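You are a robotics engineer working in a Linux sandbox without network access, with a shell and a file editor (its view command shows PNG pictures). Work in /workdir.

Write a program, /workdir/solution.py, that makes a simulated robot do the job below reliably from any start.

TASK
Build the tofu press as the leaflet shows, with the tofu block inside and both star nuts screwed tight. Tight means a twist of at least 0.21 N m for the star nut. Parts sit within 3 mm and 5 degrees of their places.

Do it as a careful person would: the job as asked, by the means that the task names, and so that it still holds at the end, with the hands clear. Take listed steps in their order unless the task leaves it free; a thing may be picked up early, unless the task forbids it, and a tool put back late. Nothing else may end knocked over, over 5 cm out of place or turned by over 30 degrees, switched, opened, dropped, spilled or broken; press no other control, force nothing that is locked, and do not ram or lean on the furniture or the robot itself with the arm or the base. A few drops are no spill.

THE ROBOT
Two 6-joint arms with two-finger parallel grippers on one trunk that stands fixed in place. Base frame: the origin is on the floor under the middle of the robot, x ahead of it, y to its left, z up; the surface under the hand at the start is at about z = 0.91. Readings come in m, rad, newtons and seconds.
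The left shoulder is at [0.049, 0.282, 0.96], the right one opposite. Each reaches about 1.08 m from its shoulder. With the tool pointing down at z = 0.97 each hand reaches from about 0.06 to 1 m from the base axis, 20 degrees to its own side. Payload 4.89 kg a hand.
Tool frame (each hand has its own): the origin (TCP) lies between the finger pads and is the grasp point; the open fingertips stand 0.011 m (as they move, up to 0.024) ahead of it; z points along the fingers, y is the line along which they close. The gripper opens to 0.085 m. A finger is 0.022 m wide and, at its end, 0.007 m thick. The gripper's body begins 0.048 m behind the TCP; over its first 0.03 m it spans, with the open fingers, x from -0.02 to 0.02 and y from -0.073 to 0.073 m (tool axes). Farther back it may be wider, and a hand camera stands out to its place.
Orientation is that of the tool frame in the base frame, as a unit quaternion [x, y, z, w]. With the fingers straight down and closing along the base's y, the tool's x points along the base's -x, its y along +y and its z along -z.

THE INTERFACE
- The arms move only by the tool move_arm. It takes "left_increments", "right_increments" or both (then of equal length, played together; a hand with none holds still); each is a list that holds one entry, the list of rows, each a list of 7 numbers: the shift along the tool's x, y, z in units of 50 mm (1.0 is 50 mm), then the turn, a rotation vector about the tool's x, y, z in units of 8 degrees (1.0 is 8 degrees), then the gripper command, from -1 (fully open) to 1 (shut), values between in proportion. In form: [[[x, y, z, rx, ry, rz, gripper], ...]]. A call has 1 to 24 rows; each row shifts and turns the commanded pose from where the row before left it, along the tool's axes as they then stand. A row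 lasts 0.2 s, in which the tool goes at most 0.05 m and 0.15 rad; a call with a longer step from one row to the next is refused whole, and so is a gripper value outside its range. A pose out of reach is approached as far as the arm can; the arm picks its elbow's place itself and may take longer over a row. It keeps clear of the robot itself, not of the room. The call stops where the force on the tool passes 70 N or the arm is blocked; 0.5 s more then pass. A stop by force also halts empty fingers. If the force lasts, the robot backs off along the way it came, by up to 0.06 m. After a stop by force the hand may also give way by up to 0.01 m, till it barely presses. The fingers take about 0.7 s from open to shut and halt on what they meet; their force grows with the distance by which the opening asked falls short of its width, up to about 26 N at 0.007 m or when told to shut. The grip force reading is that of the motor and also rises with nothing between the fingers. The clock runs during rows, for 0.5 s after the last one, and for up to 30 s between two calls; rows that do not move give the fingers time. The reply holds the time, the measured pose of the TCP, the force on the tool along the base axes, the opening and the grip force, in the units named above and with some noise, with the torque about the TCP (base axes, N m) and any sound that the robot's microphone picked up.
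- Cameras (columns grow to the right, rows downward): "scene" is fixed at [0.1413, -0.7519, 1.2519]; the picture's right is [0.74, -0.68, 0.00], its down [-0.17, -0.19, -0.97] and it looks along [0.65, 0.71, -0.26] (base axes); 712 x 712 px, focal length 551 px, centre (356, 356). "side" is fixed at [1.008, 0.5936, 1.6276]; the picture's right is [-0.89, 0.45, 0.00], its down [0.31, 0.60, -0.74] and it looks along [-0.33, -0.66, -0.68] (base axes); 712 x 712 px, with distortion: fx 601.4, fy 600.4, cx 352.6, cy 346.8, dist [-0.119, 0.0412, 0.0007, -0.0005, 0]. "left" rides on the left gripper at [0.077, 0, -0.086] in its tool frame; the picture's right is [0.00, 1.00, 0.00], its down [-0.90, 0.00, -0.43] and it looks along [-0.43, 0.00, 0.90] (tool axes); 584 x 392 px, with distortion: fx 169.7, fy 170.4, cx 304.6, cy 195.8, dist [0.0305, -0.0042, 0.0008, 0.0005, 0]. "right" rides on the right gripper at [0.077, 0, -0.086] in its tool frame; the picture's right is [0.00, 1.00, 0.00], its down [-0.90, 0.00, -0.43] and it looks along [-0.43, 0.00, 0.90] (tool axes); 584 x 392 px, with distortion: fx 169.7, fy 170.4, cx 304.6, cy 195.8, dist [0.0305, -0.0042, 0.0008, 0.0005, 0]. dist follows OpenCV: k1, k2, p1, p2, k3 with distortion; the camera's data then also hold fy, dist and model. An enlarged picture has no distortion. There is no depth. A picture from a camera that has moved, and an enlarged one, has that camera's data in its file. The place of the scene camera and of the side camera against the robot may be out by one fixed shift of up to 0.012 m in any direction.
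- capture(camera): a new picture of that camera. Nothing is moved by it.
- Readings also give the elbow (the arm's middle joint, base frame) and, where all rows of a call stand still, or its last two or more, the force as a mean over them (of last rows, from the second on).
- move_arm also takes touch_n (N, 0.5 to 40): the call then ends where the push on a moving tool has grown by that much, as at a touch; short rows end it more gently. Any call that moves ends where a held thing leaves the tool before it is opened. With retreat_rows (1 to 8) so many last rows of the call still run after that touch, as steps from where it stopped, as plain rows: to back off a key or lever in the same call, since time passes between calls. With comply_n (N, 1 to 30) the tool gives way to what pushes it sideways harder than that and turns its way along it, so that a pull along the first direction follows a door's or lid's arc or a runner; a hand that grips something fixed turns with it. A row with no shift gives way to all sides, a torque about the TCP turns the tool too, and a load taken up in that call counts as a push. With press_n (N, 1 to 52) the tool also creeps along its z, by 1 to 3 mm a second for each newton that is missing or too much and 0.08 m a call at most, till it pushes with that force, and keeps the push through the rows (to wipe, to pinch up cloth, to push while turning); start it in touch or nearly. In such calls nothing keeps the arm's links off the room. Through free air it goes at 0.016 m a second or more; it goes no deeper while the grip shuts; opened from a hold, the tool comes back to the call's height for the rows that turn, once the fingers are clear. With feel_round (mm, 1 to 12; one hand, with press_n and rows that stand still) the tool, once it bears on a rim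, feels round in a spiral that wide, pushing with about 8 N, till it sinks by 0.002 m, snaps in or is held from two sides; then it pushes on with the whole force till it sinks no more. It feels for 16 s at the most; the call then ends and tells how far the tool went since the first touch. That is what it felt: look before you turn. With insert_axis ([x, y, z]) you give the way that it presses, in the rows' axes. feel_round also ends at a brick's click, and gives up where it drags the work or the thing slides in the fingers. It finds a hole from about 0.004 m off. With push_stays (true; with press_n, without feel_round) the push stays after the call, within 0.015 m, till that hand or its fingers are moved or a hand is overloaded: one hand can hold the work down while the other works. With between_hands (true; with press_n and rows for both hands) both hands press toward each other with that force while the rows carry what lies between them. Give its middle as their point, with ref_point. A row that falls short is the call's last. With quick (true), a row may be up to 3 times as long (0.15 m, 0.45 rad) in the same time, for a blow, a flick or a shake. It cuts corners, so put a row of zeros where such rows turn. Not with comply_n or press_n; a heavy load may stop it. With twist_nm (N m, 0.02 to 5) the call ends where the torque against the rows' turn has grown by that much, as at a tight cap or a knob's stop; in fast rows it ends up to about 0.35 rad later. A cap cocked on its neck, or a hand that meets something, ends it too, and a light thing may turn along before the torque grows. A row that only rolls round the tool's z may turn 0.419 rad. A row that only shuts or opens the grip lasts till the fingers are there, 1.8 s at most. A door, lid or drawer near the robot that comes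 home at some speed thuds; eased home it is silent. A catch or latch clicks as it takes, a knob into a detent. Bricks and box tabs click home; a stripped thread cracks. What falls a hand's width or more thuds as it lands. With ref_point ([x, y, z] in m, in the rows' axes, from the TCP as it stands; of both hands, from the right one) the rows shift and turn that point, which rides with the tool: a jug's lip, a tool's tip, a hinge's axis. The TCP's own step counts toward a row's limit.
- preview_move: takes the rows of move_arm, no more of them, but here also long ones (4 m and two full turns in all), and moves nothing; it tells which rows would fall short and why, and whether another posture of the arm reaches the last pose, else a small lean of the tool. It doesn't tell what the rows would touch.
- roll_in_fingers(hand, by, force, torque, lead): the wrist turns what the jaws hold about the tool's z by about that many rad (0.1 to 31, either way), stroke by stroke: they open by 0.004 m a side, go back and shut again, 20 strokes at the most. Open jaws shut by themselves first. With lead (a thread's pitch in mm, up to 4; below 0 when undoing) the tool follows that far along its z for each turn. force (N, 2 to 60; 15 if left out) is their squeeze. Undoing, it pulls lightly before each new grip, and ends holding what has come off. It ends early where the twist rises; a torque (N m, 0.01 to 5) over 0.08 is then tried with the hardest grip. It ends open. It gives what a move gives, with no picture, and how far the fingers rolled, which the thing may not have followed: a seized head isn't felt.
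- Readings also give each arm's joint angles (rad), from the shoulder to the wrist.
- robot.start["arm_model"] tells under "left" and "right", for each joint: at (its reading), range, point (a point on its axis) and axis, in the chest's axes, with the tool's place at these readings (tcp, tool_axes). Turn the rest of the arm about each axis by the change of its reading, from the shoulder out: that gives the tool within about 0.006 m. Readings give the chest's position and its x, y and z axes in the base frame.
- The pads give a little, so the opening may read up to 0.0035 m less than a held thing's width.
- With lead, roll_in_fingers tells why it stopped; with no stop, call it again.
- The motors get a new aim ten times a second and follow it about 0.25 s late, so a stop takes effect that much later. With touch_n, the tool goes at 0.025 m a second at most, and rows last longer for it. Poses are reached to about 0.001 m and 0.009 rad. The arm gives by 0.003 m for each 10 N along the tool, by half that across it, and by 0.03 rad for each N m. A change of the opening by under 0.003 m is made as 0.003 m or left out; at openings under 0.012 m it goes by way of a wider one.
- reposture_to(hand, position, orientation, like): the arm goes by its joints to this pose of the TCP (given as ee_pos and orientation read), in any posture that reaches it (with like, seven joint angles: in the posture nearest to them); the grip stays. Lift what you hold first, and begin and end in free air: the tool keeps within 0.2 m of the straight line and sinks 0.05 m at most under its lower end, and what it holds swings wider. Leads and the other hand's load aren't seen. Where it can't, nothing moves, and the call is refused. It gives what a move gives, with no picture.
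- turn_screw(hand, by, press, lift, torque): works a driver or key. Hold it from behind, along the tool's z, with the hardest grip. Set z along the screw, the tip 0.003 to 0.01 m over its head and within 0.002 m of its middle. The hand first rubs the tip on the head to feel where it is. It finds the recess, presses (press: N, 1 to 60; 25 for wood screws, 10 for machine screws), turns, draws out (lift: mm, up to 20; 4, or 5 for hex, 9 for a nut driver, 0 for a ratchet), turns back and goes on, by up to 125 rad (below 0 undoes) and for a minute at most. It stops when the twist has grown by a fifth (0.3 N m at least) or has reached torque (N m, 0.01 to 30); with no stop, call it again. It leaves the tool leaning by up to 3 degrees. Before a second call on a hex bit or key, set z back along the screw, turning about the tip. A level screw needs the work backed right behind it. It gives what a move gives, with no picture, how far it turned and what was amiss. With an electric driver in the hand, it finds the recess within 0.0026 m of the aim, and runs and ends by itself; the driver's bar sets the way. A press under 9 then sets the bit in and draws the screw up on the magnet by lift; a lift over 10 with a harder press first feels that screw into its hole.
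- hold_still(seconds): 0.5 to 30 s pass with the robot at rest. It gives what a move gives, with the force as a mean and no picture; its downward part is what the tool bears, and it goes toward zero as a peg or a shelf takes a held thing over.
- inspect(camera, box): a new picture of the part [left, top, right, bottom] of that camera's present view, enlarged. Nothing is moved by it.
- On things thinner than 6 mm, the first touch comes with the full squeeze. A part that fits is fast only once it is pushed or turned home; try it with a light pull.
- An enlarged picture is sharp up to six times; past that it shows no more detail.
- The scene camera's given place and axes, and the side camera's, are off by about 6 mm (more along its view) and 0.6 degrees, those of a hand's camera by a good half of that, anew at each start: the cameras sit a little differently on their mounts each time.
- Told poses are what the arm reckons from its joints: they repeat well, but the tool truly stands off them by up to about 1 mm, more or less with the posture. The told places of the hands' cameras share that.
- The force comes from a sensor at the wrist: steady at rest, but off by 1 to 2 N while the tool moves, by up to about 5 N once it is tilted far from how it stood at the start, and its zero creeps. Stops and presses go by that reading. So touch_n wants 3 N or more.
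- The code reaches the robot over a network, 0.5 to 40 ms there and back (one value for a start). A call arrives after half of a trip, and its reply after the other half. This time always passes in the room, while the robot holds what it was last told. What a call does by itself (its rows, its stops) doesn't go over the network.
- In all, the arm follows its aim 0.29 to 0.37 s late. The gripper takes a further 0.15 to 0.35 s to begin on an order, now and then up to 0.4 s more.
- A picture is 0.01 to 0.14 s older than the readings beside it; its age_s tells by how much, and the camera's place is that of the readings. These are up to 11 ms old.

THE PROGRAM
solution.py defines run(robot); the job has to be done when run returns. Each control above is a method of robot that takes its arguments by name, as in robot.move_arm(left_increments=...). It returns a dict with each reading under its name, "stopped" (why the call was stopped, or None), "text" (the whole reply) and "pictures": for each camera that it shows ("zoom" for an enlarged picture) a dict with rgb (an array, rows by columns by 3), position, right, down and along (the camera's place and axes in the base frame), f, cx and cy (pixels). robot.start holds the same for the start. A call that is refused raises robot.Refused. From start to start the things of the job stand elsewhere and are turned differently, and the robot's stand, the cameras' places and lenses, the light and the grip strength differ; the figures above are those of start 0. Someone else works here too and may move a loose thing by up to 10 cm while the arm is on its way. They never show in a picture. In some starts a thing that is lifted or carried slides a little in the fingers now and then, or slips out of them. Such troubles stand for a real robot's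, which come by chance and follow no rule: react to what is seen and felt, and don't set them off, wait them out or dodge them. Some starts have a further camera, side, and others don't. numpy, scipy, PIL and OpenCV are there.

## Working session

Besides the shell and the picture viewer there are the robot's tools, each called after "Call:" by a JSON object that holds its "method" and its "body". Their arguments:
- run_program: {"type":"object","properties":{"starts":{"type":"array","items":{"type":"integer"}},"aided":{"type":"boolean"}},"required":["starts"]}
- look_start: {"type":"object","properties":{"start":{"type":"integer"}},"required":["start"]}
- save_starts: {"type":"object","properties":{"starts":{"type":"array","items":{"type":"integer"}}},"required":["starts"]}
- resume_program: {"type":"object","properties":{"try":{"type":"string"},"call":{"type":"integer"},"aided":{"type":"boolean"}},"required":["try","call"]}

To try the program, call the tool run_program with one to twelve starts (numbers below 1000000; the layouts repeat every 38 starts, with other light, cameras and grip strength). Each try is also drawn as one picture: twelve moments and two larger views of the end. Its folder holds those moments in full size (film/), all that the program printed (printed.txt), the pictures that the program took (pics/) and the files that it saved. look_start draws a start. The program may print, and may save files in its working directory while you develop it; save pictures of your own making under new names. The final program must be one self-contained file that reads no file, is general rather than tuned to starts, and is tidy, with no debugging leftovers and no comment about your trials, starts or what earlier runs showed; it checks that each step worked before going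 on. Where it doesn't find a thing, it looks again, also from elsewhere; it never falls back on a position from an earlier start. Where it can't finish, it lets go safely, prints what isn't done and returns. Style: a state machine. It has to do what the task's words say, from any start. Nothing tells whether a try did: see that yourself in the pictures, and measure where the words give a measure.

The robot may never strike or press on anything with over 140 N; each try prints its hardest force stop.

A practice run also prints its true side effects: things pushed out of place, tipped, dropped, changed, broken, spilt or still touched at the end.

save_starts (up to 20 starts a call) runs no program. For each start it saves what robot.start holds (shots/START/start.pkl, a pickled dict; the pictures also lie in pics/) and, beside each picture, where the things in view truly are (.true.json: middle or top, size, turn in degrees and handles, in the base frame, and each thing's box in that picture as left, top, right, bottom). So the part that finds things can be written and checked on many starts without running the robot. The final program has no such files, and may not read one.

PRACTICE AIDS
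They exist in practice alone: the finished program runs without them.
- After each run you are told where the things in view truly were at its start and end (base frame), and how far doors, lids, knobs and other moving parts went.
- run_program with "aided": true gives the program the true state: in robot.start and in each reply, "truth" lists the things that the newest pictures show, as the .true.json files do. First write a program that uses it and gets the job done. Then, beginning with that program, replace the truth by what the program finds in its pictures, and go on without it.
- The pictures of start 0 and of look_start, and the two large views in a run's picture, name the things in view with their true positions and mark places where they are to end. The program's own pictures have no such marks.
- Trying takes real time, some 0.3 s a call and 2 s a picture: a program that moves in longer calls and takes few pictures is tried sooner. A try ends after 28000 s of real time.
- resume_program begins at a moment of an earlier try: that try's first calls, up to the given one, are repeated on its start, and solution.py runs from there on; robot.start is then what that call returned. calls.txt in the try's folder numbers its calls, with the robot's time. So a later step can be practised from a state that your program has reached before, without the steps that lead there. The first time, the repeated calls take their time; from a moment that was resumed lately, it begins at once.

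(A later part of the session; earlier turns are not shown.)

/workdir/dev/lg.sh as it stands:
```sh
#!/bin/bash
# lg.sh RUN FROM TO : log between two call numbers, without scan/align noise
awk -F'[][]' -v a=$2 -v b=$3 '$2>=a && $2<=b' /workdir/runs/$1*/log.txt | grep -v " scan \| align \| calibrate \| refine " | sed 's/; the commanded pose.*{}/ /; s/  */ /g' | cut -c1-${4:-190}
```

```bash
cd /workdir && dev/lg.sh 051_start104 165 225 170
```

```text
[165] v56 watch base r3 sup 0.70 firm 0.68 seen 0.61 d [ 0.07 -0.39 0.01 -0.01 0.09 0.12] 
[165] v56+57 reckon drain grid r1 sup 0.85 firm 0.77 seen 0.86 d [ 0.4 -0.62 -0.06 0.05 0.03 -0.15] 
[165] v56+57 reckon drain grid r10 sup 0.85 firm 0.77 seen 0.86 d [ 0.41 -0.62 -0.06 0.05 0.03 -0.16] 
[165] part in seat [ 0.49 0.23 53.1 -0.04 0.32 -0.17] in hand [ 0.8 0.64 -0.62 0.05 -0.01 0.15]
[166] settle 1 calls, miss [[0.22, 0.02, -0.1], [0.19, 0.05, 0.29]]
[167] feel False short [0.08 0.16 0.54] F [-0.5 -0.5 0.2] M [ 0.07 -0.06 -0.01]
[169] v58 watch base r2 sup 0.70 firm 0.67 seen 0.63 d [ 0.05 0.1 0.07 -0.04 0.08 -0.03] 
[169] v58+59 reckon drain grid r1 sup 0.82 firm 0.77 seen 0.85 d [-0.17 -0.55 0.11 0.12 -0.04 -0.08] 
[169] v58+59 reckon drain grid r10 sup 0.82 firm 0.77 seen 0.85 d [-0.17 -0.55 0.11 0.12 -0.04 -0.08] 
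[169] part in seat [-0.18 -0.02 49.14 -0.08 0.21 0.08] in hand [ 0.61 0.6 -0.73 0.12 0.03 0.08]
[170] grip 61.0 gap 0.0612 0.1
[171] truth drain grid off [-0.59 -0.36 -0.57] {'yaw': 39.0, 'tilt': 0} yaw believed 38.6
[171] INJECT check4
[171] PRINT check: test
[171] == RECOVER step 4 left sim 420.0 real 652 cpu 137
[172] grip 67.0 gap 0.0672 0.1
[173] == FIND step 4 left sim 423.2 real 656 cpu 137
[176] v60 best_of base r12 sup 0.71 firm 0.71 seen 0.98 d [-1.37 0.22 0. -0. 0. -0.35] 
[176] v60 best_of base r12 sup 0.21 firm 0.17 seen 0.96 d [-2.4 0.14 -0. -0. 0. -0.35] 
[176] v60 best_of base r12 sup 0.20 firm 0.16 seen 0.92 d [-2.95 1.54 0. 0. -0. 1.16] 
[176] v60 best_of base r12 sup 0.18 firm 0.16 seen 0.88 d [ -0.07 -10.53 0. 0. 0. -3.9 ] 
[176] v60 best_of rack r12 sup 0.80 firm 0.76 seen 0.97 d [-0.06 -0.78 -0. -0. 0. -1.03] 
[176] v60 best_of rack r12 sup 0.51 firm 0.48 seen 0.87 d [-3.04 -1.47 -0. -0. 0. 1.77] 
[176] v60 best_of rack r12 sup 0.49 firm 0.42 seen 0.89 d [-1.84 0.05 -0. -0. 0. -0.95] 
[176] v60 best_of rack r12 sup 0.23 firm 0.20 seen 1.00 d [-0. 6.11 0. 0. 0. 0.43] 
[176] v60 best_of tofu r6 sup 0.36 firm 0.06 seen 1.00 d [-3.1 -1.29 -0. 0. 0. 1.44] 
[176] v60 best_of tofu r6 sup 0.34 firm 0.12 seen 1.00 d [ 1.69 -1.75 0. 0. -0. 5.8 ] 
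[176] v60 best_of tofu r6 sup 0.31 firm 0.05 seen 1.00 d [ 4.76 -1.12 -0. 0. 0. -4.37] 
[176] v60 best_of tofu r6 sup 0.32 firm 0.20 seen 1.00 d [-0.81 0.62 0. 0. 0. -0.2 ] 
[176] v60 best_of lid r6 sup 0.48 firm 0.39 seen 1.00 d [ 0.08 -0.9 -0. 0. -0. 1.84] 
[176] v60 best_of lid r6 sup 0.43 firm 0.36 seen 1.00 d [ 1.83 -0.54 -0. -0. -0. 3.04] 
[176] v60 best_of lid r6 sup 0.50 firm 0.46 seen 1.00 d [ 0.01 -0.8 0. 0. 0. 2.06] 
[176] v60 best_of lid r6 sup 0.44 firm 0.40 seen 1.00 d [ 1.31 -0.56 0. -0. 0. 3.23] 
[176] v60 best_of bar r6 sup 0.44 firm 0.41 seen 0.56 d [ 1. 0.42 -0. -0. 0. -0.97] 
[176] v60 best_of bar r6 sup 0.23 firm 0.05 seen 0.82 d [-1.06 -0.23 -0. -0. -0. -1.07] 
[176] v60 best_of bar r6 sup 0.35 firm 0.03 seen 0.89 d [-2.52 -4.24 0. 0. -0. -1.46] 
[176] v60 best_of bar r6 sup 0.31 firm 0.31 seen 1.00 d [-3.4 -3.19 0. 0. 0. 2.76] 
[178] v61 best_of base r12 sup 0.74 firm 0.74 seen 1.00 d [0.97 2.64 0. 0. 0. 0.91] 
[178] v61 best_of base r12 sup 0.24 firm 0.22 seen 0.93 d [-2. -0.06 0. 0. 0. -1.74] 
[178] v61 best_of base r12 sup 0.22 firm 0.15 seen 0.94 d [ 0.97 -7.23 -0. 0. 0. 0.3 ] 
[178] v61 best_of base r12 sup 0.19 firm 0.16 seen 1.00 d [-3.45 0.52 -0. -0. 0. 0.1 ] 
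[178] v61 best_of rack r12 sup 0.81 firm 0.81 seen 0.85 d [ 1.14 -0.26 -0. 0. -0. -1.1 ] 
[178] v61 best_of rack r12 sup 0.47 firm 0.41 seen 0.99 d [-0.69 0.39 -0. -0. -0. -1.07] 
[178] v61 best_of rack r12 sup 0.66 firm 0.62 seen 0.62 d [-1.78 -1.07 -0. 0. -0. 1.67] 
[178] v61 best_of rack r12 sup 0.20 firm 0.18 seen 1.00 d [-9.2 -7.11 -0. -0. -0. -9.21] 
[178] v61 best_of tofu r6 sup 0.30 firm 0.04 seen 1.00 d [-1.07 -0.07 -0. -0. -0. 2.57] 
[178] v61 best_of tofu r6 sup 0.82 firm 0.81 seen 0.63 d [-0.55 3.04 -0. -0. -0. -3.08] 
[178] v61 best_of tofu r6 sup 0.36 firm 0.31 seen 0.99 d [ 0.12 -3.36 -0. -0. 0. 0.35] 
[178] v61 best_of tofu r6 sup 0.27 firm 0.25 seen 0.99 d [-4.37 0.9 0. 0. 0. 1.27] 
[178] v61 best_of lid r6 sup 0.80 firm 0.79 seen 1.00 d [ 0.82 -0.48 0. 0. 0. -1.2 ] 
[178] v61 best_of lid r6 sup 0.24 firm 0.17 seen 1.00 d [ 1.92 -7.07 -0. -0. -0. -0.9 ] 
[178] v61 best_of lid r6 sup 0.18 firm 0.15 seen 1.00 d [ 4.1 2.18 0. -0. 0. 3.07] 
[178] v61 best_of lid r6 sup 0.46 firm 0.38 seen 1.00 d [ 2.12 -0.5 -0. -0. -0. 1.55] 
[178] v61 best_of bar r6 sup 0.66 firm 0.65 seen 1.00 d [ 1.15 0.26 0. 0. -0. -0.84] 
[178] v61 best_of bar r6 sup 0.57 firm 0.23 seen 1.00 d [-0.79 -0.58 0. 0. 0. 1.73] 
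[178] v61 best_of bar r6 sup 0.32 firm 0.31 seen 1.00 d [ 2.5 -0.2 0. 0. -0. 0.11] 
[178] v61 best_of bar r6 sup 0.34 firm 0.28 seen 1.00 d [ 5.71 -0.07 -0. -0. -0. 0.73] 
[180] v62 best_of base r12 sup 0.74 firm 0.72 seen 1.00 d [-1.65 0.22 0. 0. 0. -0.35] 
[180] v62 best_of base r12 sup 0.28 firm 0.17 seen 0.86 d [ 4.44 2.24 0. -0. -0. -0.01] 
[180] v62 best_of base r12 sup 0.22 firm 0.19 seen 0.91 d [-4.29 3.39 -0. -0. -0. -3.42] 
[180] v62 best_of base r12 sup 0.31 firm 0.25 seen 0.62 d [ 1.82 1.99 -0. -0. -0. 2.92] 
[180] v62 best_of rack r12 sup 0.87 firm 0.87 seen 0.85 d [-4.7 -1.07 -0. -0. 0. 1.61] 
[180] v62 best_of rack r12 sup 0.50 firm 0.46 seen 0.92 d [-1.64 -0.03 -0. -0. -0. -1.12] 
[180] v62 best_of rack r12 sup 0.59 firm 0.59 seen 0.71 d [-7.71 -1.79 -0. -0. -0. 1.69] 
[180] v62 best_of rack r12 sup 0.30 firm 0.29 seen 1.00 d [-0.66 11.38 -0. -0. -0. 0.61] 
[180] v62 best_of tofu r6 sup 0.26 firm 0.03 seen 1.00 d [ 7.02 -0.03 -0. 0. 0. -0.69] 
[180] v62 best_of tofu r6 sup 0.27 firm 0.04 seen 1.00 d [ 6.84 -0.03 0. -0. 0. -0.76] 
[180] v62 best_of tofu r6 sup 0.84 firm 0.83 seen 0.58 d [-0.75 0.19 -0. 0. 0. 0.48] 
[180] v62 best_of tofu r6 sup 0.69 firm 0.66 seen 0.67 d [-1.44 -0.14 0. 0. 0. -3.38] 
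[180] v62 best_of lid r6 sup 0.80 firm 0.77 seen 1.00 d [ 0.59 -0.23 -0. 0. -0. -1.04] 
[180] v62 best_of lid r6 sup 0.53 firm 0.48 seen 1.00 d [ 0.72 -0.37 -0. 0. -0. 1.99] 
[180] v62 best_of lid r6 sup 0.46 firm 0.43 seen 1.00 d [ 1.63 0.94 -0. 0. -0. 2.13] 
[180] v62 best_of lid r6 sup 0.49 firm 0.45 seen 1.00 d [ 0.57 0.46 0. 0. 0. -1.32] 
[180] v62 best_of bar r6 sup 0.74 firm 0.73 seen 1.00 d [ 0.65 0.5 -0. -0. 0. -0.88] 
[180] v62 best_of bar r6 sup 0.28 firm 0.06 seen 1.00 d [ 1.51 -5.58 -0. 0. -0. 4.6 ] 
[180] v62 best_of bar r6 sup 0.30 firm 0.05 seen 1.00 d [ 1.05 -0.85 -0. 0. -0. 1.6 ] 
[180] v62 best_of bar r6 sup 0.29 firm 0.29 seen 1.00 d [ 1.65 5.51 -0. 0. -0. 4.04] 
[180] search drain grid worth 0.77 at [0.752, 0.157, 0.935] tilt 2 truth drain grid [ 0.35 -0.95 -1.33] 0
[180] v60+61+62 search drain grid r0 sup 0.77 firm 0.00 seen 0.00 d [ 0. 0. 0. -0. -0. 0.] 
[180] == PLAN step 4 left sim 446.5 real 713 cpu 169
[180] pull base [-23.76 25.7 0. ] 0.0
[180] == PULL step 4 left sim 446.5 real 714 cpu 171
[183] v63 best_of base r12 sup 0.68 firm 0.65 seen 0.84 d [ 0.3 -0.51 0. -0. 0. -0. ] 
[185] feel False short [-0.09 -0.19 0.09] F [ 0.4 -0.1 0.5] M [0.03 0.05 0. ]
[186] grip 0.0 gap 0.018 35.9
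[188] grip 24.0 gap 0.0244 0.0
[190] v64 best_of base r8 sup 0.26 firm 0.23 seen 0.78 d [ 1.36 -7.46 0. -0. -0. -4.85] 
[190] PRINT pull: the base is not where it was
[190] == RECOVER step 4 left sim 488.9 real 761 cpu 172
[191] grip 30.0 gap 0.0304 0.0
[192] == FIND step 4 left sim 492.4 real 764 cpu 172
[194] v65 best_of base r12 sup 0.73 firm 0.73 seen 0.99 d [ 0.82 0.4 0. -0. 0. 0.51] 
[194] v65 best_of base r12 sup 0.36 firm 0.16 seen 0.87 d [ 0. -0.8 0. -0. -0. -0.68] 
[194] v65 best_of base r12 sup 0.34 firm 0.25 seen 1.00 d [ 2.34 -1.61 0. -0. 0. -0.77] 
[194] v65 best_of base r12 sup 0.23 firm 0.15 seen 0.95 d [-1.97 2.66 0. -0. 0. -0.41] 
[194] v65 best_of rack r12 sup 0.80 firm 0.77 seen 0.91 d [-0.12 -0.65 0. -0. 0. -1.06] 
[194] v65 best_of rack r12 sup 0.45 firm 0.39 seen 0.99 d [-1.94 0.12 -0. -0. 0. -1.05] 
[194] v65 best_of rack r12 sup 0.54 firm 0.52 seen 0.78 d [-3.05 -1.37 -0. -0. 0. 1.64] 
[194] v65 best_of rack r12 sup 0.19 firm 0.18 seen 0.97 d [-10.47 -8.08 -0. -0. 0. -0.08] 
[194] v65 best_of drain grid r6 sup 0.48 firm 0.46 seen 1.00 d [-0.39 -2. 0. -0. 0. -1.87] 
[194] v65 best_of drain grid r6 sup 0.46 firm 0.40 seen 1.00 d [-1.44 -0.61 0. -0. 0. -1.67] 
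[194] v65 best_of drain grid r6 sup 0.49 firm 0.46 seen 1.00 d [-0.62 -0.05 -0. 0. -0. 1.58] 
[194] v65 best_of drain grid r6 sup 0.32 firm 0.29 seen 0.86 d [ 0.54 3.95 -0. 0. -0. 1.84] 
[194] v65 best_of tofu r6 sup 0.21 firm 0.20 seen 1.00 d [-4.06 -2.99 0. -0. -0. -1.61] 
[194] v65 best_of tofu r6 sup 0.38 firm 0.05 seen 0.94 d [ 2.71 -0.52 -0. 0. -0. 2.12] 
[194] v65 best_of tofu r6 sup 0.24 firm 0.16 seen 1.00 d [ 1.36 5.8 -0. -0. 0. 6.88] 
[194] v65 best_of tofu r6 sup 0.25 firm 0.16 seen 1.00 d [-0.43 6.37 0. -0. -0. -6.85] 
[194] v65 best_of lid r6 sup 0.81 firm 0.80 seen 0.70 d [-0.88 0.78 0. 0. 0. -1.17] 
[194] v65 best_of lid r6 sup 0.44 firm 0.40 seen 1.00 d [ 3.02 1.4 -0. -0. 0. 1.32] 
[194] v65 best_of lid r6 sup 0.45 firm 0.43 seen 1.00 d [ 3.18 -3.13 0. 0. 0. 1.51] 
[194] v65 best_of lid r6 sup 0.58 firm 0.56 seen 1.00 d [-1.21 0.07 0. 0. -0. 1.42] 
[194] v65 best_of bar r6 sup 0.59 firm 0.58 seen 0.71 d [-2.82 0.03 -0. -0. 0. 0.96] 
[194] v65 best_of bar r6 sup 0.49 firm 0.21 seen 1.00 d [-5.41 2.7 0. 0. 0. -0.25] 
[194] v65 best_of bar r6 sup 0.44 firm 0.31 seen 1.00 d [-1.43 4.94 0. 0. 0. 2.58] 
[194] v65 best_of bar r6 sup 0.45 firm 0.18 seen 1.00 d [-0.4 1.35 0. 0. -0. 2.51] 
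[196] v66 best_of base r12 sup 0.77 firm 0.74 seen 0.98 d [ 0.97 -0.02 0. -0. 0. 0.55] 
[196] v66 best_of base r12 sup 0.20 firm 0.15 seen 0.81 d [-1.31 -9.77 -0. 0. 0. 2.35] 
[196] v66 best_of base r12 sup 0.26 firm 0.18 seen 0.81 d [-1.33 -0.27 0. 0. 0. -2.56] 
[196] v66 best_of base r12 sup 0.23 firm 0.22 seen 0.80 d [ 0.93 1.31 0. -0. 0. 1.49] 
[196] v66 best_of rack r12 sup 0.83 firm 0.82 seen 0.61 d [ 0.57 -0.31 0. -0. -0. -1.03] 
[196] v66 best_of rack r12 sup 0.40 firm 0.36 seen 0.95 d [-1.67 -1.25 -0. 0. -0. -1.22] 
[196] v66 best_of rack r12 sup 0.62 firm 0.54 seen 0.39 d [-2.46 -1.01 0. -0. 0. 1.82] 
[196] v66 best_of rack r12 sup 0.29 firm 0.27 seen 1.00 d [ 4.22 -4.11 -0. -0. 0. 0.95] 
[196] v66 best_of drain grid r6 sup 0.45 firm 0.29 seen 1.00 d [ 0.06 -0.71 0. -0. -0. -1.22] 
[196] v66 best_of drain grid r6 sup 0.25 firm 0.22 seen 1.00 d [-0.76 1.59 -0. 0. -0. 1.89] 
[196] v66 best_of drain grid r6 sup 0.24 firm 0.21 seen 1.00 d [-3.19 -0.38 -0. 0. -0. 2.22] 
[196] v66 best_of drain grid r6 sup 0.24 firm 0.24 seen 1.00 d [ 0.36 -0.39 -0. -0. -0. -1.25] 
[196] v66 best_of tofu r6 sup 0.74 firm 0.73 seen 0.85 d [-0.29 0.13 0. -0. -0. 0.72] 
[196] v66 best_of tofu r6 sup 0.60 firm 0.50 seen 0.95 d [-2.02 0.88 0. -0. 0. 0.66] 
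[196] v66 best_of tofu r6 sup 0.31 firm 0.28 seen 0.76 d [ 0.09 -2.84 -0. -0. 0. 0.13] 
[196] v66 best_of tofu r6 sup 0.42 firm 0.06 seen 1.00 d [-0.25 0.43 -0. 0. -0. 0.59] 
[196] v66 best_of lid r6 sup 0.82 firm 0.79 seen 1.00 d [-0.91 0.45 0. 0. 0. -1.17] 
[196] v66 best_of lid r6 sup 0.21 firm 0.15 seen 1.00 d [ 3.48 1.17 0. 0. -0. 2.14] 
[196] v66 best_of lid r6 sup 0.18 firm 0.11 seen 1.00 d [ 0.47 2.43 -0. 0. -0. 1.75] 
[196] v66 best_of lid r6 sup 0.18 firm 0.16 seen 1.00 d [-0.2 1.86 -0. 0. 0. -1.5 ] 
[196] v66 best_of bar r6 sup 0.59 firm 0.58 seen 1.00 d [ 2.34 -0.84 -0. 0. 0. 1.13] 
[196] v66 best_of bar r6 sup 0.43 firm 0.43 seen 1.00 d [ 5.39 0.05 -0. 0. 0. -0.04] 
[196] v66 best_of bar r6 sup 0.43 firm 0.22 seen 1.00 d [-1.96 2.39 0. -0. -0. -0.54] 
[196] v66 best_of bar r6 sup 0.41 firm 0.13 seen 1.00 d [-1.64 -6.09 0. -0. -0. 5.06] 
[196] v66 best_of star nut r6 sup 0.68 firm 0.65 seen 0.63 d [-1.69 -0.95 0. 0. 0. 0.65] 
[196] v66 best_of star nut r6 sup 0.00 firm 0.00 seen 0.00 d [ 0. 0. 0. -0. -0. -0.] 
[198] v67 best_of base r12 sup 0.72 firm 0.69 seen 1.00 d [ 0.33 0.27 -0. 0. 0. 0.49] 
[198] v67 best_of base r12 sup 0.21 firm 0.19 seen 0.89 d [-0.96 -7.14 -0. 0. 0. -0.47] 
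[198] v67 best_of base r12 sup 0.28 firm 0.24 seen 0.58 d [ 5.23 -2.74 -0. -0. 0. -5.33] 
[198] v67 best_of base r12 sup 0.29 firm 0.21 seen 1.00 d [-6.3 0.45 -0. 0. 0. 1.84] 
[198] v67 best_of rack r12 sup 0.88 firm 0.88 seen 0.74 d [-4.31 -1.03 -0. -0. -0. 1.64] 
[198] v67 best_of rack r12 sup 0.49 firm 0.46 seen 0.87 d [-6.2 -0.2 -0. -0. -0. -1.09] 
[198] v67 best_of rack r12 sup 0.33 firm 0.32 seen 1.00 d [ 0.36 4.05 -0. -0. -0. 0.86] 
[198] v67 best_of rack r12 sup 0.61 firm 0.60 seen 0.66 d [-7.31 -1.8 -0. -0. -0. 1.74] 
[198] v67 best_of drain grid r6 sup 0.50 firm 0.50 seen 1.00 d [-0.65 -5.46 0. 0. 0. 1.4 ] 
[198] v67 best_of drain grid r6 sup 0.47 firm 0.45 seen 1.00 d [ 0.27 -6.29 0. 0. -0. -1.94] 
[198] v67 best_of drain grid r6 sup 0.49 firm 0.47 seen 1.00 d [ 0.2 -4.98 0. 0. -0. -1.92] 
[198] v67 best_of drain grid r6 sup 0.23 firm 0.24 seen 1.00 d [ 0.88 1.66 -0. -0. -0. -4.54] 
[198] v67 best_of tofu r6 sup 0.81 firm 0.76 seen 0.76 d [-0.89 0.05 -0. -0. 0. 0.52] 
[198] v67 best_of tofu r6 sup 0.65 firm 0.45 seen 0.88 d [-1.82 -0.23 0. -0. 0. -3.16] 
[198] v67 best_of tofu r6 sup 0.39 firm 0.26 seen 1.00 d [-0.72 1.68 0. 0. -0. -1.67] 
[198] v67 best_of tofu r6 sup 0.13 firm 0.09 seen 1.00 d [ 0.52 0.43 -0. 0. 0. 2.02] 
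[198] v67 best_of lid r6 sup 0.79 firm 0.77 seen 1.00 d [ 0.52 -0.13 -0. 0. 0. -1.13] 
[198] v67 best_of lid r6 sup 0.32 firm 0.17 seen 1.00 d [-2.66 0.82 0. 0. 0. -1.74] 
[198] v67 best_of lid r6 sup 0.44 firm 0.43 seen 1.00 d [-0.66 0.28 -0. 0. -0. -1.84] 
[198] v67 best_of lid r6 sup 0.47 firm 0.38 seen 1.00 d [1.3 1.59 0. 0. 0. 1.96] 
[198] v67 best_of bar r6 sup 0.69 firm 0.69 seen 1.00 d [ 1.36 -1.16 -0. -0. -0. 1.1 ] 
[198] v67 best_of bar r6 sup 0.31 firm 0.22 seen 1.00 d [-1.11 -0.23 -0. 0. -0. -1.32] 
[198] v67 best_of bar r6 sup 0.29 firm 0.27 seen 1.00 d [-2.79 0.68 -0. 0. 0. -0.89] 
[198] v67 best_of bar r6 sup 0.25 firm 0.26 seen 1.00 d [ 4.75 -0.46 0. 0. -0. -0.44] 
[198] v67 best_of star nut r6 sup 0.47 firm 0.44 seen 0.61 d [-2.43 1.69 -0. 0. 0. -2.52] 
[200] v68 best_of base r12 sup 0.73 firm 0.72 seen 0.97 d [ 1.15 0.13 0. -0. 0. -0.72] 
[200] v68 best_of base r12 sup 0.21 firm 0.15 seen 0.93 d [ -4.04 -12.49 0. 0. -0. 0.33] 
[200] v68 best_of base r12 sup 0.24 firm 0.18 seen 0.89 d [ 1.33 3.36 -0. 0. -0. -2.38] 
[200] v68 best_of base r12 sup 0.20 firm 0.18 seen 0.86 d [ 5.36 -10.76 0. 0. 0. -2.31] 
[200] v68 best_of rack r12 sup 0.79 firm 0.76 seen 0.94 d [-0.18 -0.35 -0. -0. -0. -1.04] 
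[200] v68 best_of rack r12 sup 0.51 firm 0.48 seen 0.84 d [-3.21 -1.09 -0. -0. 0. 1.77] 
[200] v68 best_of rack r12 sup 0.50 firm 0.45 seen 0.85 d [-1.96 0.44 -0. -0. 0. -1.02] 
[200] v68 best_of rack r12 sup 0.27 firm 0.24 seen 0.92 d [-1.93 -7.76 0. 0. -0. -4.56] 
[200] v68 best_of drain grid r6 sup 0.51 firm 0.48 seen 1.00 d [-0.89 -0.74 -0. 0. 0. -1.74] 
[200] v68 best_of drain grid r6 sup 0.49 firm 0.42 seen 1.00 d [ 2.66 0.46 0. 0. -0. -1.72] 
[200] v68 best_of drain grid r6 sup 0.53 firm 0.50 seen 1.00 d [-0.47 0.6 -0. 0. 0. -1.77] 
[200] v68 best_of drain grid r6 sup 0.47 firm 0.39 seen 1.00 d [ 0.9 -1.73 -0. 0. -0. 1.67] 
[200] v68 best_of tofu r6 sup 0.36 firm 0.05 seen 1.00 d [-1.88 -0.36 -0. -0. 0. 1.2 ] 
[200] v68 best_of tofu r6 sup 0.20 firm 0.16 seen 1.00 d [-3.26 -3.19 0. -0. 0. -0.21] 
[200] v68 best_of tofu r6 sup 0.20 firm 0.15 seen 1.00 d [-1.18 1.72 -0. 0. 0. 2.32] 
[200] v68 best_of tofu r6 sup 0.28 firm 0.26 seen 1.00 d [-1.31 -3.45 0. -0. -0. -0.18] 
[200] v68 best_of lid r6 sup 0.41 firm 0.39 seen 1.00 d [ 2.24 -2.81 0. 0. 0. -1.69] 
[200] v68 best_of lid r6 sup 0.45 firm 0.43 seen 1.00 d [ 1.95 5.42 0. -0. 0. 2.01] 
[200] v68 best_of lid r6 sup 0.45 firm 0.38 seen 1.00 d [-0.13 -0.85 0. -0. -0. 1.71] 
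[200] v68 best_of lid r6 sup 0.40 firm 0.37 seen 1.00 d [-4.24 -1.4 0. -0. -0. 1.18] 
[200] v68 best_of bar r6 sup 0.48 firm 0.46 seen 0.57 d [ 0.26 1.54 -0. 0. 0. -1.87] 
[200] v68 best_of bar r6 sup 0.24 firm 0.02 seen 0.82 d [-2.53 -0.66 -0. 0. -0. -1.96] 
[200] v68 best_of bar r6 sup 0.15 firm 0.13 seen 1.00 d [ 0.41 -2.06 -0. 0. 0. 1.79] 
[200] v68 best_of bar r6 sup 0.47 firm 0.38 seen 1.00 d [ 2.97 3.45 0. 0. -0. -0.1 ] 
[202] v69 best_of base r12 sup 0.78 firm 0.75 seen 1.00 d [ 1.65 0.57 -0. 0. 0. -0.78] 
[202] v69 best_of base r12 sup 0.24 firm 0.18 seen 0.92 d [-0.21 11.93 0. 0. -0. -1.11] 
[202] v69 best_of base r12 sup 0.22 firm 0.15 seen 0.90 d [-3. -7.44 0. 0. 0. 0.39] 
[202] v69 best_of base r12 sup 0.18 firm 0.16 seen 1.00 d [-1.38 -0.11 -0. 0. 0. -1.57] 
[202] v69 best_of rack r12 sup 0.82 firm 0.81 seen 0.83 d [-0.26 -0.41 0. -0. -0. -1.08] 
[202] v69 best_of rack r12 sup 0.47 firm 0.41 seen 0.98 d [-2.09 0.25 0. -0. -0. -1.05] 
[202] v69 best_of rack r12 sup 0.67 firm 0.62 seen 0.59 d [-3. -1.15 -0. -0. 0. 1.6 ] 
[202] v69 best_of rack r12 sup 0.23 firm 0.20 seen 1.00 d [ 0.11 3.62 -0. 0. -0. 0.24] 
[202] v69 best_of drain grid r6 sup 0.42 firm 0.29 seen 1.00 d [ 0.7 -0.72 -0. 0. -0. -1.25] 
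[202] v69 best_of drain grid r6 sup 0.23 firm 0.21 seen 1.00 d [ 0.84 -0.18 -0. 0. -0. -1.2 ] 
[202] v69 best_of drain grid r6 sup 0.24 firm 0.21 seen 1.00 d [ 0.08 -0.46 -0. 0. -0. 2.02] 
[202] v69 best_of drain grid r6 sup 0.23 firm 0.22 seen 1.00 d [ 1.06 0.58 -0. -0. -0. -1.44] 
[202] v69 best_of tofu r6 sup 0.82 firm 0.81 seen 0.69 d [ 0.02 3.18 0. -0. -0. -2.96] 
[202] v69 best_of tofu r6 sup 0.35 firm 0.30 seen 0.94 d [-1.13 -2.92 0. -0. 0. 1.2 ] 
[202] v69 best_of tofu r6 sup 0.31 firm 0.09 seen 1.00 d [-8. -1.56 -0. -0. 0. 2.9 ] 
[202] v69 best_of tofu r6 sup 0.23 firm 0.22 seen 0.92 d [-0.07 0.54 -0. 0. -0. -0.9 ] 
[202] v69 best_of lid r6 sup 0.80 firm 0.80 seen 1.00 d [-0.26 0.87 0. 0. 0. -1.12] 
[202] v69 best_of lid r6 sup 0.20 firm 0.15 seen 1.00 d [ 1.65 1.09 0. -0. -0. 1.58] 
[202] v69 best_of lid r6 sup 0.19 firm 0.19 seen 1.00 d [-2. 0.15 0. -0. 0. 2.46] 
[202] v69 best_of lid r6 sup 0.26 firm 0.15 seen 1.00 d [-3. -6.89 -0. 0. 0. -1.27] 
[202] v69 best_of bar r6 sup 0.69 firm 0.69 seen 1.00 d [ 2.93 -0.83 0. -0. -0. 1.02] 
[202] v69 best_of bar r6 sup 0.55 firm 0.36 seen 1.00 d [ 4.55 -2.26 0. 0. -0. -3.06] 
[202] v69 best_of bar r6 sup 0.37 firm 0.36 seen 1.00 d [ 0.57 0.06 -0. -0. 0. 0.92] 
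[202] v69 best_of bar r6 sup 0.23 firm 0.22 seen 1.00 d [-0.52 2.08 -0. 0. 0. -1.3 ] 
[204] v70 best_of base r12 sup 0.71 firm 0.68 seen 1.00 d [ 0.63 0.41 -0. -0. 0. 0.52] 
[204] v70 best_of base r12 sup 0.30 firm 0.22 seen 1.00 d [-2.38 -0.98 -0. -0. 0. 0.61] 
[204] v70 best_of base r12 sup 0.28 firm 0.17 seen 0.85 d [ 3.22 1.92 -0. 0. 0. 0.39] 
[204] v70 best_of base r12 sup 0.22 firm 0.19 seen 0.89 d [-5.05 3.16 -0. 0. 0. -2.9 ] 
[204] v70 best_of rack r12 sup 0.87 firm 0.87 seen 0.82 d [-4.92 -1.1 -0. -0. 0. 1.62] 
[204] v70 best_of rack r12 sup 0.49 firm 0.45 seen 0.89 d [-1.79 -0.17 -0. -0. -0. 1.58] 
[204] v70 best_of rack r12 sup 0.59 firm 0.59 seen 0.68 d [-7.98 -1.85 -0. 0. 0. 1.68] 
[204] v70 best_of rack r12 sup 0.27 firm 0.25 seen 1.00 d [-2.91 1.59 0. -0. -0. -1.91] 
[204] v70 best_of drain grid r6 sup 0.59 firm 0.56 seen 1.00 d [-0.62 -0.79 0. -0. 0. -1.5 ] 
[204] v70 best_of drain grid r6 sup 0.54 firm 0.47 seen 1.00 d [-0.73 -2.22 0. -0. -0. -1.79] 
[204] v70 best_of drain grid r6 sup 0.53 firm 0.47 seen 1.00 d [ 0.23 0.91 0. -0. -0. -1.93] 
[204] v70 best_of drain grid r6 sup 0.27 firm 0.26 seen 1.00 d [ 3.25 -0.4 -0. -0. -0. -4.42] 
[204] v70 best_of tofu r6 sup 0.84 firm 0.83 seen 0.62 d [-2.18 1.43 0. 0. 0. -3.15] 
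[204] v70 best_of tofu r6 sup 0.37 firm 0.16 seen 0.93 d [ 0.3 -0.43 -0. -0. -0. -1.92] 
[204] v70 best_of tofu r6 sup 0.29 firm 0.03 seen 1.00 d [ 2.26 -0.71 0. -0. 0. -1.61] 
[204] v70 best_of tofu r6 sup 0.29 firm 0.05 seen 1.00 d [ 1.99 -1.46 0. -0. 0. -1.56] 
[204] v70 best_of lid r6 sup 0.81 firm 0.81 seen 1.00 d [ 0.72 -0.15 -0. 0. -0. -1.1 ] 
[204] v70 best_of lid r6 sup 0.52 firm 0.48 seen 1.00 d [ 0.44 -1.48 -0. -0. 0. -1.48] 
[204] v70 best_of lid r6 sup 0.49 firm 0.38 seen 1.00 d [-1.25 -1.26 0. -0. 0. 1.42] 
[204] v70 best_of lid r6 sup 0.50 firm 0.37 seen 1.00 d [ 3.31 -1.04 0. -0. 0. -1.47] 
[204] v70 best_of bar r6 sup 0.75 firm 0.71 seen 1.00 d [ 1.59 -0.71 -0. -0. 0. 1.06] 
[204] v70 best_of bar r6 sup 0.26 firm 0.20 seen 1.00 d [-3.13 2.41 0. 0. -0. 0.97] 
[204] v70 best_of bar r6 sup 0.27 firm 0.17 seen 1.00 d [-0.83 1.8 0. 0. 0. 0.39] 
[204] v70 best_of bar r6 sup 0.28 firm 0.28 seen 1.00 d [-2.79 0.9 0. 0. 0. -0.62] 
[204] == PLAN step 4 left sim 542.4 real 851 cpu 211
[204] pull base [-10.42 10.79 0. ] 0.0
[204] == PULL step 4 left sim 542.4 real 856 cpu 216
[207] v71 best_of base r12 sup 0.69 firm 0.68 seen 0.82 d [ 0.72 -0.26 0. -0. 0. 0.02] 
[209] feel False short [-0.06 0.11 0.69] F [ 0. -0.2 0.8] M [0.03 0.02 0. ]
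[210] grip 0.0 gap 0.018 35.4
[212] grip 24.0 gap 0.0244 0.0
[214] v72 best_of base r8 sup 0.68 firm 0.63 seen 0.79 d [-0.25 -5.86 0. 0. 0. -4.25] 
[214] == PLAN step 4 left sim 573.2 real 891 cpu 216
[214] plan drain grid left cost 9.1 tool [-10.81 0. 23.51] tilt 8 seat [ 0. 0. 20.]
[214] == FETCH step 4 left sim 573.2 real 891 cpu 216
[216] v73 best_of drain grid r1 sup 0.12 firm 0.11 seen 0.59 d [-0.16 0.35 0. -0.01 -0.01 -0.03] 
[216] PRINT fetch: the drain grid is not where it was
[216] == RECOVER step 4 left sim 577.3 real 896 cpu 217
[217] grip 67.0 gap 0.0668 0.0
[218] == FIND step 4 left sim 580.5 real 899 cpu 217
[221] v74 best_of base r12 sup 0.71 firm 0.70 seen 0.91 d [-0.34 -1.39 0. -0. 0. -0.18] 
[221] v74 best_of base r12 sup 0.21 firm 0.17 seen 0.96 d [-2.18 0.45 -0. -0. 0. -0.57] 
[221] v74 best_of base r12 sup 0.29 firm 0.15 seen 1.00 d [ 5.04 -1.24 0. -0. 0. 2.49] 
[221] v74 best_of base r12 sup 0.24 firm 0.18 seen 0.92 d [-3.21 4.38 -0. 0. 0. -2.99] 
[221] v74 best_of rack r12 sup 0.79 firm 0.76 seen 0.96 d [-0.26 -0.75 -0. -0. 0. -1.1 ] 
[221] v74 best_of rack r12 sup 0.51 firm 0.48 seen 0.86 d [-3.22 -1.45 -0. -0. 0. 1.7 ] 
[221] v74 best_of rack r12 sup 0.48 firm 0.41 seen 0.91 d [-2.08 0.04 -0. -0. 0. -1.04] 
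[221] v74 best_of rack r12 sup 0.28 firm 0.24 seen 0.90 d [-1.42 -6.16 0. 0. -0. -0.83] 
[221] v74 best_of tofu r6 sup 0.35 firm 0.05 seen 1.00 d [-1.56 -0.08 -0. 0. -0. 0.34] 
[221] v74 best_of tofu r6 sup 0.19 firm 0.13 seen 1.00 d [-1.85 2.32 -0. 0. 0. 0.08] 
[221] v74 best_of tofu r6 sup 0.24 firm 0.13 seen 1.00 d [-0.75 3.25 0. 0. -0. -0.85] 
[221] v74 best_of tofu r6 sup 0.27 firm 0.27 seen 1.00 d [-0.42 3.27 0. 0. 0. 2.54] 
[221] v74 best_of lid r6 sup 0.46 firm 0.42 seen 1.00 d [ 2.87 -0.51 -0. -0. -0. 0.48] 
[221] v74 best_of lid r6 sup 0.47 firm 0.40 seen 1.00 d [ 2.9 -2.24 0. -0. 0. 0.12] 
[221] v74 best_of lid r6 sup 0.43 firm 0.39 seen 1.00 d [ 2.97 5.06 -0. -0. -0. 0.4 ] 
[221] v74 best_of lid r6 sup 0.31 firm 0.25 seen 1.00 d [-1.82 1.15 -0. -0. 0. 0.77] 
[221] v74 best_of bar r6 sup 0.56 firm 0.55 seen 0.49 d [-1.07 0.56 -0. 0. 0. -1.03] 
[221] v74 best_of bar r6 sup 0.22 firm 0.01 seen 0.87 d [ 2.12 -3.35 -0. 0. -0. -4. ] 
[221] v74 best_of bar r6 sup 0.43 firm 0.36 seen 1.00 d [ 1.56 4.55 0. 0. -0. 1.14] 
[221] v74 best_of bar r6 sup 0.39 firm 0.04 seen 1.00 d [-2.15 3.46 0. 0. 0. 1.02] 
[223] v75 best_of base r12 sup 0.78 firm 0.77 seen 1.00 d [ 1.09 1.57 0. 0. 0. -0.12] 
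[223] v75 best_of base r12 sup 0.23 firm 0.15 seen 0.93 d [ 1.72 -6.74 -0. 0. 0. 1.78] 
[223] v75 best_of base r12 sup 0.24 firm 0.19 seen 0.95 d [-3.82 2.01 0. -0. 0. -3.35] 
[223] v75 best_of base r12 sup 0.21 firm 0.18 seen 1.00 d [-2.34 -5.95 -0. 0. -0. -7.5 ] 
[223] v75 best_of rack r12 sup 0.83 firm 0.82 seen 0.83 d [ 0.44 -0.26 0. -0. -0. -1.09] 
[223] v75 best_of rack r12 sup 0.48 firm 0.42 seen 0.99 d [-1.36 0.37 0. -0. -0. -1.07] 
[223] v75 best_of rack r12 sup 0.68 firm 0.63 seen 0.60 d [-2.49 -0.98 -0. 0. -0. 1.63] 
[223] v75 best_of rack r12 sup 0.28 firm 0.26 seen 1.00 d [ 0.57 9.78 -0. 0. -0. -0.84] 
[223] v75 best_of tofu r6 sup 0.83 firm 0.81 seen 0.64 d [-0.62 3.02 -0. -0. -0. -3.04] 
[223] v75 best_of tofu r6 sup 0.33 firm 0.09 seen 1.00 d [-8.65 -1.38 -0. -0. 0. 2.92] 
[223] v75 best_of tofu r6 sup 0.37 firm 0.32 seen 0.97 d [-0. -6.22 0. -0. 0. 0.3 ] 
[223] v75 best_of tofu r6 sup 0.41 firm 0.25 seen 1.00 d [ 6.46 -0.13 0. 0. 0. -4.69] 
[223] v75 best_of lid r6 sup 0.78 firm 0.78 seen 1.00 d [ 0.77 -0.51 0. 0. 0. -1.21] 
[223] v75 best_of lid r6 sup 0.27 firm 0.19 seen 1.00 d [ 0.75 -6.49 0. -0. -0. -2.66] 
[223] v75 best_of lid r6 sup 0.41 firm 0.16 seen 1.00 d [ 1.81 -0.34 0. 0. -0. -0.9 ] 
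[223] v75 best_of lid r6 sup 0.28 firm 0.13 seen 1.00 d [ 3.96 -0.56 -0. -0. -0. -5.23] 
[223] v75 best_of bar r6 sup 0.74 firm 0.70 seen 1.00 d [-0.94 0.25 0. -0. -0. -0.97] 
[223] v75 best_of bar r6 sup 0.47 firm 0.24 seen 1.00 d [ 3.43 -6.51 0. -0. -0. 4.15] 
[223] v75 best_of bar r6 sup 0.54 firm 0.45 seen 1.00 d [ 0.61 -0. 0. 0. -0. -1.44] 
[223] v75 best_of bar r6 sup 0.52 firm 0.26 seen 1.00 d [-3.28 -1.25 0. -0. -0. -1.64] 
[225] v76 best_of base r12 sup 0.72 firm 0.69 seen 1.00 d [-0.7 -1.65 -0. -0. 0. -0.13] 
[225] v76 best_of base r12 sup 0.27 firm 0.18 seen 0.90 d [-2.66 2.29 -0. -0. -0. 0.21] 
[225] v76 best_of base r12 sup 0.30 firm 0.22 seen 1.00 d [ 1.39 -0.01 -0. -0. 0. -1.24] 
[225] v76 best_of base r12 sup 0.21 firm 0.15 seen 0.88 d [ 1.6 3.49 -0. -0. 0. -3.74] 
[225] v76 best_of rack r12 sup 0.88 firm 0.87 seen 0.86 d [-4.62 -1.23 -0. -0. -0. 1.64] 
[225] v76 best_of rack r12 sup 0.50 firm 0.46 seen 0.93 d [-1.53 -0.23 -0. -0. -0. -1.08] 
[225] v76 best_of rack r12 sup 0.60 firm 0.60 seen 0.72 d [-7.67 -2.04 -0. -0. -0. 1.73] 
[225] v76 best_of rack r12 sup 0.27 firm 0.25 seen 1.00 d [-0.43 2.44 0. -0. 0. -0.88] 
[225] v76 best_of tofu r6 sup 0.83 firm 0.83 seen 0.58 d [-1.59 -1.42 -0. 0. 0. 0.46] 
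[225] v76 best_of tofu r6 sup 0.70 firm 0.68 seen 0.67 d [-1.26 -0.08 0. 0. 0. -3.36] 
[225] v76 best_of tofu r6 sup 0.30 firm 0.07 seen 1.00 d [ 1.13 -5.61 -0. -0. 0. -2.25] 
[225] v76 best_of tofu r6 sup 0.30 firm 0.17 seen 1.00 d [ 5.3 0.06 0. 0. -0. -1.14] 
[225] v76 best_of lid r6 sup 0.82 firm 0.82 seen 1.00 d [ 0.78 -0.07 -0. 0. -0. -1.1 ] 
[225] v76 best_of lid r6 sup 0.54 firm 0.49 seen 1.00 d [-0.8 -2.05 0. 0. -0. 0.69] 
[225] v76 best_of lid r6 sup 0.49 firm 0.35 seen 1.00 d [ 3.07 -0.51 0. 0. -0. 3.23] 
[225] v76 best_of lid r6 sup 0.51 firm 0.38 seen 1.00 d [ 4.53 -1.26 0. 0. 0. 0.55] 
[225] v76 best_of bar r6 sup 0.75 firm 0.73 seen 1.00 d [-1.64 0.42 -0. -0. 0. -0.89] 
[225] v76 best_of bar r6 sup 0.26 firm 0.26 seen 1.00 d [-3.36 1.43 0. 0. -0. 2.06] 
[225] v76 best_of bar r6 sup 0.25 firm 0.12 seen 1.00 d [-3.08 1.69 0. 0. -0. 1.54] 
[225] v76 best_of bar r6 sup 0.27 firm 0.28 seen 1.00 d [-1.81 -0.83 -0. -0. -0. -1.12] 
[225] search drain grid worth 0.76 at [0.729, 0.173, 0.933] tilt 0 truth drain grid [0.1 0.11 0.58] 0
[225] v74+75+76 search drain grid r0 sup 0.76 firm 0.00 seen 0.00 d [ 0. 0. 0. -0. -0. -0.] 
[225] == PLAN step 5 left sim 602.9 real 952 cpu 248
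[225] plan tofu left cost 1.9 tool [-0. -0. 35.8] tilt 0 seat [ 0. 0. 29.]
[225] == FETCH step 5 left sim 602.9 real 952 cpu 248
```

```bash
cd /workdir && cat src/b_parts.py && sed -i 's/ calibrate \\| refine "/ calibrate \\| refine \\| best_of "/' dev/lg.sh && cat dev/lg.sh
```

```text
from a_geometry import *  # build:drop


# ---------------------------------------------------------------------------
# The kit. Each part's frame lies in the middle of its underside, x along its length.
# ---------------------------------------------------------------------------

COUNTER = 0.91
DECK, GROOVE_FLOOR, GROOVE_Y, WALL_TOP = 20, 14, 34, 70
POST_X, SHOULDER, STUD_TOP = 86, 94, 114
NOTCH_X, NOTCH_DEPTH, SLOT = 50.4, 25, 10.8
RACK_FLOOR, DISH_FLOOR = 5, 5
RACK_SLOTS = {"long board": (22, 66), "short board": (-22, -66)}


def base_shape():
    shape = Shape().prism(rounded(212, 116, 6), 3, DECK, 1)
    shape.bulk((-103, 103), (-57, 57), (0, GROOVE_FLOOR - 1)).bulk((-103, 103), (-28, 28), (0, DECK - 0.6))
    for side in (-1, 1):
        groove = rounded(136.8, SLOT, 0) + [0, side * GROOVE_Y]
        shape.prism(groove, GROOVE_FLOOR, DECK, 1, hole=True, rims=(False, True))
        shape.bulk((-103, 103), (side * 40, side * 57), (0, DECK - 0.6))
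        shape.bulk((side * 69, side * 105), (-55, 55), (0, DECK - 0.6))
        post = shift(side * POST_X * MM)
        for radius, bottom, top in ((9, DECK, SHOULDER), (4, SHOULDER, STUD_TOP)):
            shape.prism(circle(radius), bottom, top, 0.8, post, rims=(False, True))
            shape.column(radius, (bottom, top - 0.6), post)
    return shape


def rack_shape():
    shape = Shape().prism(rounded(154, 164, 6), 1, 13, 1).bulk((-75, 75), (-80, 80), (0, RACK_FLOOR - 1))
    for y in (-88, -44, 0, 44, 88):
        shape.bulk((-75, 75), np.clip((y - 15.5, y + 15.5), -80, 80), (0, 12.4))
    for name, length in (("long board", 140), ("short board", 108)):
        for y in RACK_SLOTS[name]:
            shape.prism(rounded(length, 11, 0) + [0, y], RACK_FLOOR, 13, 1, hole=True, rims=(False, True))
    return shape


def dish_shape():
    shape = Shape().prism(rounded(112, 80, 12), 0, 10, rims=(False, True))
    return shape.bulk((-50, 50), (-35, 35), (0, DISH_FLOOR - 1))


def scale_shape():
    shape = Shape().prism(rounded(220, 168, 18), 4, 18)
    shape.prism(rounded(25, 61, 0) + [85, 0], 17.8, 18, hole=True, rims=(False, True))
    return shape.bulk((-109, 109), (-72, 72), (0, 17.4)).bulk((-98, 98), (-83, 83), (0, 17.4))


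def board_shape(length, height, notch, notches_up):
    end, a, b, low = length / 2, notch - SLOT / 2, notch + SLOT / 2, height - NOTCH_DEPTH
    half = np.array([(end, 0), (end, height), (b + 1.2, height), (b, height - 1.2), (b, low),
                     (a, low), (a, height - 1.2), (a - 1.2, height)])
    frame = turn(x=math.pi / 2) if notches_up else shift(z=height * MM) @ turn(x=-math.pi / 2)
    shape = Shape().prism(np.vstack([half, half[::-1] * [-1, 1]]), -5, 5, 1, frame)
    for left, right, top in ((-end, end, low), (-a, a, height), (b, end, height), (-end, -b, height)):
        shape.bulk((left + 0.9, right - 0.9), (0.9, top - 1), (-4.1, 4.1), frame)
    return shape


def grid_shape():
    shape = Shape().prism(rounded(88, 55, 2, 2), 0, 9, 1).bulk((-43, 43), (-26.5, 26.5), (1.2, 7.8))
    for x in range(-30, 31, 15):
        shape.prism(rounded(4, 38, 0) + [x, 0], 0, 9, 1, hole=True)
    return shape


def tofu_shape(width):
    shape = Shape().prism(rounded(83.6, width, 2, 2), 0, 32.6, 1.2)
    return shape.bulk((-41, 41), (1 - width / 2, width / 2 - 1), (1, 32))


def lid_shape():
    shape = Shape().prism(rounded(88, 55, 2, 2), 0, 10, 1).bulk((-43, 43), (-26.5, 26.5), (0.6, 9.4))
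    shape.prism(rounded(52, 22, 1.5, 2), 10, 31, 1, rims=(False, True))
    return shape.bulk((-25.3, 25.3), (-10.3, 10.3), (10, 30.3))


def bar_shape():
    shape = Shape().prism(rounded(204, 26, 8), 0, 14, 1.2).bulk((-99, 99), (-12, 12), (1.3, 12.7))
    for side in (-1, 1):
        shape.prism(circle(4.7, 16) + [side * POST_X, 0], 0, 14, 1.2, hole=True)
    return shape


def nut_shape():
    """A six-lobed knob on a boss; two of its flats face along y."""
    lobes = 15.6 + 1.63 * np.cos(np.arange(48) * math.pi / 4)
    shape = Shape().prism(circle(lobes, 48), 10, 23, 1).prism(circle(9), 0, 10, rims=(True, False))
    shape.prism(circle(4.2, 12), 0, 3, hole=True, rims=(True, False))
    return shape.column(14, (10.6, 22.4)).column(9, (0, 10))


Grip = collections.namedtuple("Grip", "width height offsets tilts", defaults=((0,), (0,)))
Faces = collections.namedtuple("Faces", "frame width room", defaults=(math.inf,))


def notch_faces(length, notch, height):
    """A board's ears and its middle, as pinched with a finger in a notch."""
    inner, outer, room = notch - SLOT / 2, notch + SLOT / 2, SLOT - 7.4
    spans = [(outer, length / 2), (-length / 2, -outer)] + [(-inner, inner)] * (inner < 40)
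    return [Faces(shift((a + b) / 2 * MM, 0, height * MM) @ turn(z=math.pi / 2), b - a, room) for a, b in spans]


def nut_faces():
    """A nut's lobes and its boss, as pinched from each side."""
    return [Faces(shift(z=z * MM) @ turn(z=(angle + 60 * k) * DEG), width)
            for z, angle, width in ((16, 30, 33), (5, 0, 18), (5, 30, 18)) for k in range(3)]


class Kind:
    """A sort of part: its looks, the turn after which it looks the same, and how it is held and built in.

    The proof is the share of its edges that a picture must bear out. A grip tells the width between the pads,
    the fingertips' height on the part, the offsets along it and the tilts of the hand, the best first. Other
    faces by which it can be pinched lie across the y of their frame, with so much room for the fingers to open.
    The entry is the height on the base at which the part begins to go in, and the play is how far it may be off
    there. A reversible part is the same upside down.
    """

    def __init__(self, name, shape, colours, proof, period=math.pi, grip=None, seats=(), entry=0, play=0, push=8,
                 reversible=False, faces=()):
        self.name, self.shape, self.colours, self.proof = name, shape, colours, proof
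        self.period, self.grip, self.reversible, self.faces = period, grip, reversible, list(faces)
        self.seats = [shift(x * MM, y * MM, z * MM) @ turn(z=yaw * DEG) for x, y, z, yaw in seats]
        self.entry, self.play, self.push = entry * MM, play * MM, push
        self.size = shape.point.max(0) * [2, 2, 1]
        self.middle = self.size[2] / 2 * UP
        self.turns = [turn(z=k * period) for k in range(round(2 * math.pi / period))]
        self.flip = about(self.middle, turn(x=math.pi))

    def shifts(self, T, other):
        """How its corners are shifted between two poses of the part, its symmetry aside."""
        corners = lattice([(shift(*self.middle), self.size / 2)])
        return min((apply(T @ spin, corners) - apply(other, corners) for spin in self.turns), key=norm)

    def apart(self, T, other):
        return np.linalg.norm(self.shifts(T, other), axis=1).max()

    def sits(self, T, place):
        """Whether the part at this pose has come to rest at a place."""
        x, y, z = np.abs(self.shifts(T, place)).max(0)
        return z < 2.5 * MM and max(x, y) < 3 * MM + 3 * self.play


BASE = Kind("base", base_shape(), ["brown"], 0.47, grip=Grip(18, 72, (-POST_X,), (0, 15, 30)))
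RACK = Kind("rack", rack_shape(), ["brown", "orange", "yellow"], 0.47, 2 * math.pi)
DISH = Kind("dish", dish_shape(), [], 1)
SCALE = Kind("scale", scale_shape(), ["dark"], 0.57, 2 * math.pi)
LONG = Kind("long board", board_shape(136, 56, NOTCH_X, True), ["orange"], 0.55,
            grip=Grip(10, 32, (0, -12, 12, -24), (20, 10, 30, 0, 38, -12)), faces=notch_faces(136, NOTCH_X, 48),
            seats=[(0, y, GROOVE_FLOOR, 0) for y in (-GROOVE_Y, GROOVE_Y)], entry=DECK, play=0.4)
SHORT = Kind("short board", board_shape(104, 50, GROOVE_Y, False), ["yellow"], 0.55,
             grip=Grip(10, 36, (-2.5, 0), (30, 25, 35)), faces=notch_faces(104, GROOVE_Y, 8),
             seats=[(x, 0, DECK, 90) for x in (-NOTCH_X, NOTCH_X)], entry=WALL_TOP, play=0.4)
GRID = Kind("drain grid", grid_shape(), ["orange"], 0.68, grip=Grip(55, 3.5, (0, -8, 8, -16), (0, 8, -8)),
            seats=[(0, 0, DECK, 0)], entry=WALL_TOP, play=0.4, reversible=True)
TOFU = Kind("tofu", tofu_shape(52), ["white"], 0.6, grip=Grip(52, 15, (0, -8), (0, 10, -10, 20)),
            seats=[(0, 0, 29, 0)], entry=WALL_TOP, play=1.0, push=3, reversible=True)
LID = Kind("lid", lid_shape(), ["orange", "yellow"], 0.58, grip=Grip(22, 15, (0, -8), (0, 10, -10, 20)),
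           faces=[Faces(shift(z=5 * MM), 55)], seats=[(0, 0, 62, 0)], entry=WALL_TOP, play=0.6, push=4)
BAR = Kind("bar", bar_shape(), ["yellow"], 0.54, grip=Grip(26, 3.5, (0, -10), (0, 10, -10)),
           seats=[(0, 0, SHOULDER, 0)], entry=STUD_TOP, play=0.5, reversible=True)
NUT = Kind("star nut", nut_shape(), ["red"], 0.6, math.pi / 3, grip=Grip(29.7, 9), faces=nut_faces(),
           seats=[(x, 0, 108, 0) for x in (-POST_X, POST_X)], entry=STUD_TOP, play=0.5)
ON_COUNTER = [BASE, RACK, GRID, TOFU, LID, BAR, NUT]
LEAFLET = [LONG, LONG, SHORT, SHORT, GRID, TOFU, LID, BAR, NUT, NUT]
#!/bin/bash
# lg.sh RUN FROM TO : log between two call numbers, without scan/align noise
awk -F'[][]' -v a=$2 -v b=$3 '$2>=a && $2<=b' /workdir/runs/$1*/log.txt | grep -v " scan \| align \| calibrate \| refine \| best_of " | sed 's/; the commanded pose.*{}/ /; s/  */ /g' | cut -c1-${4:-190}
```

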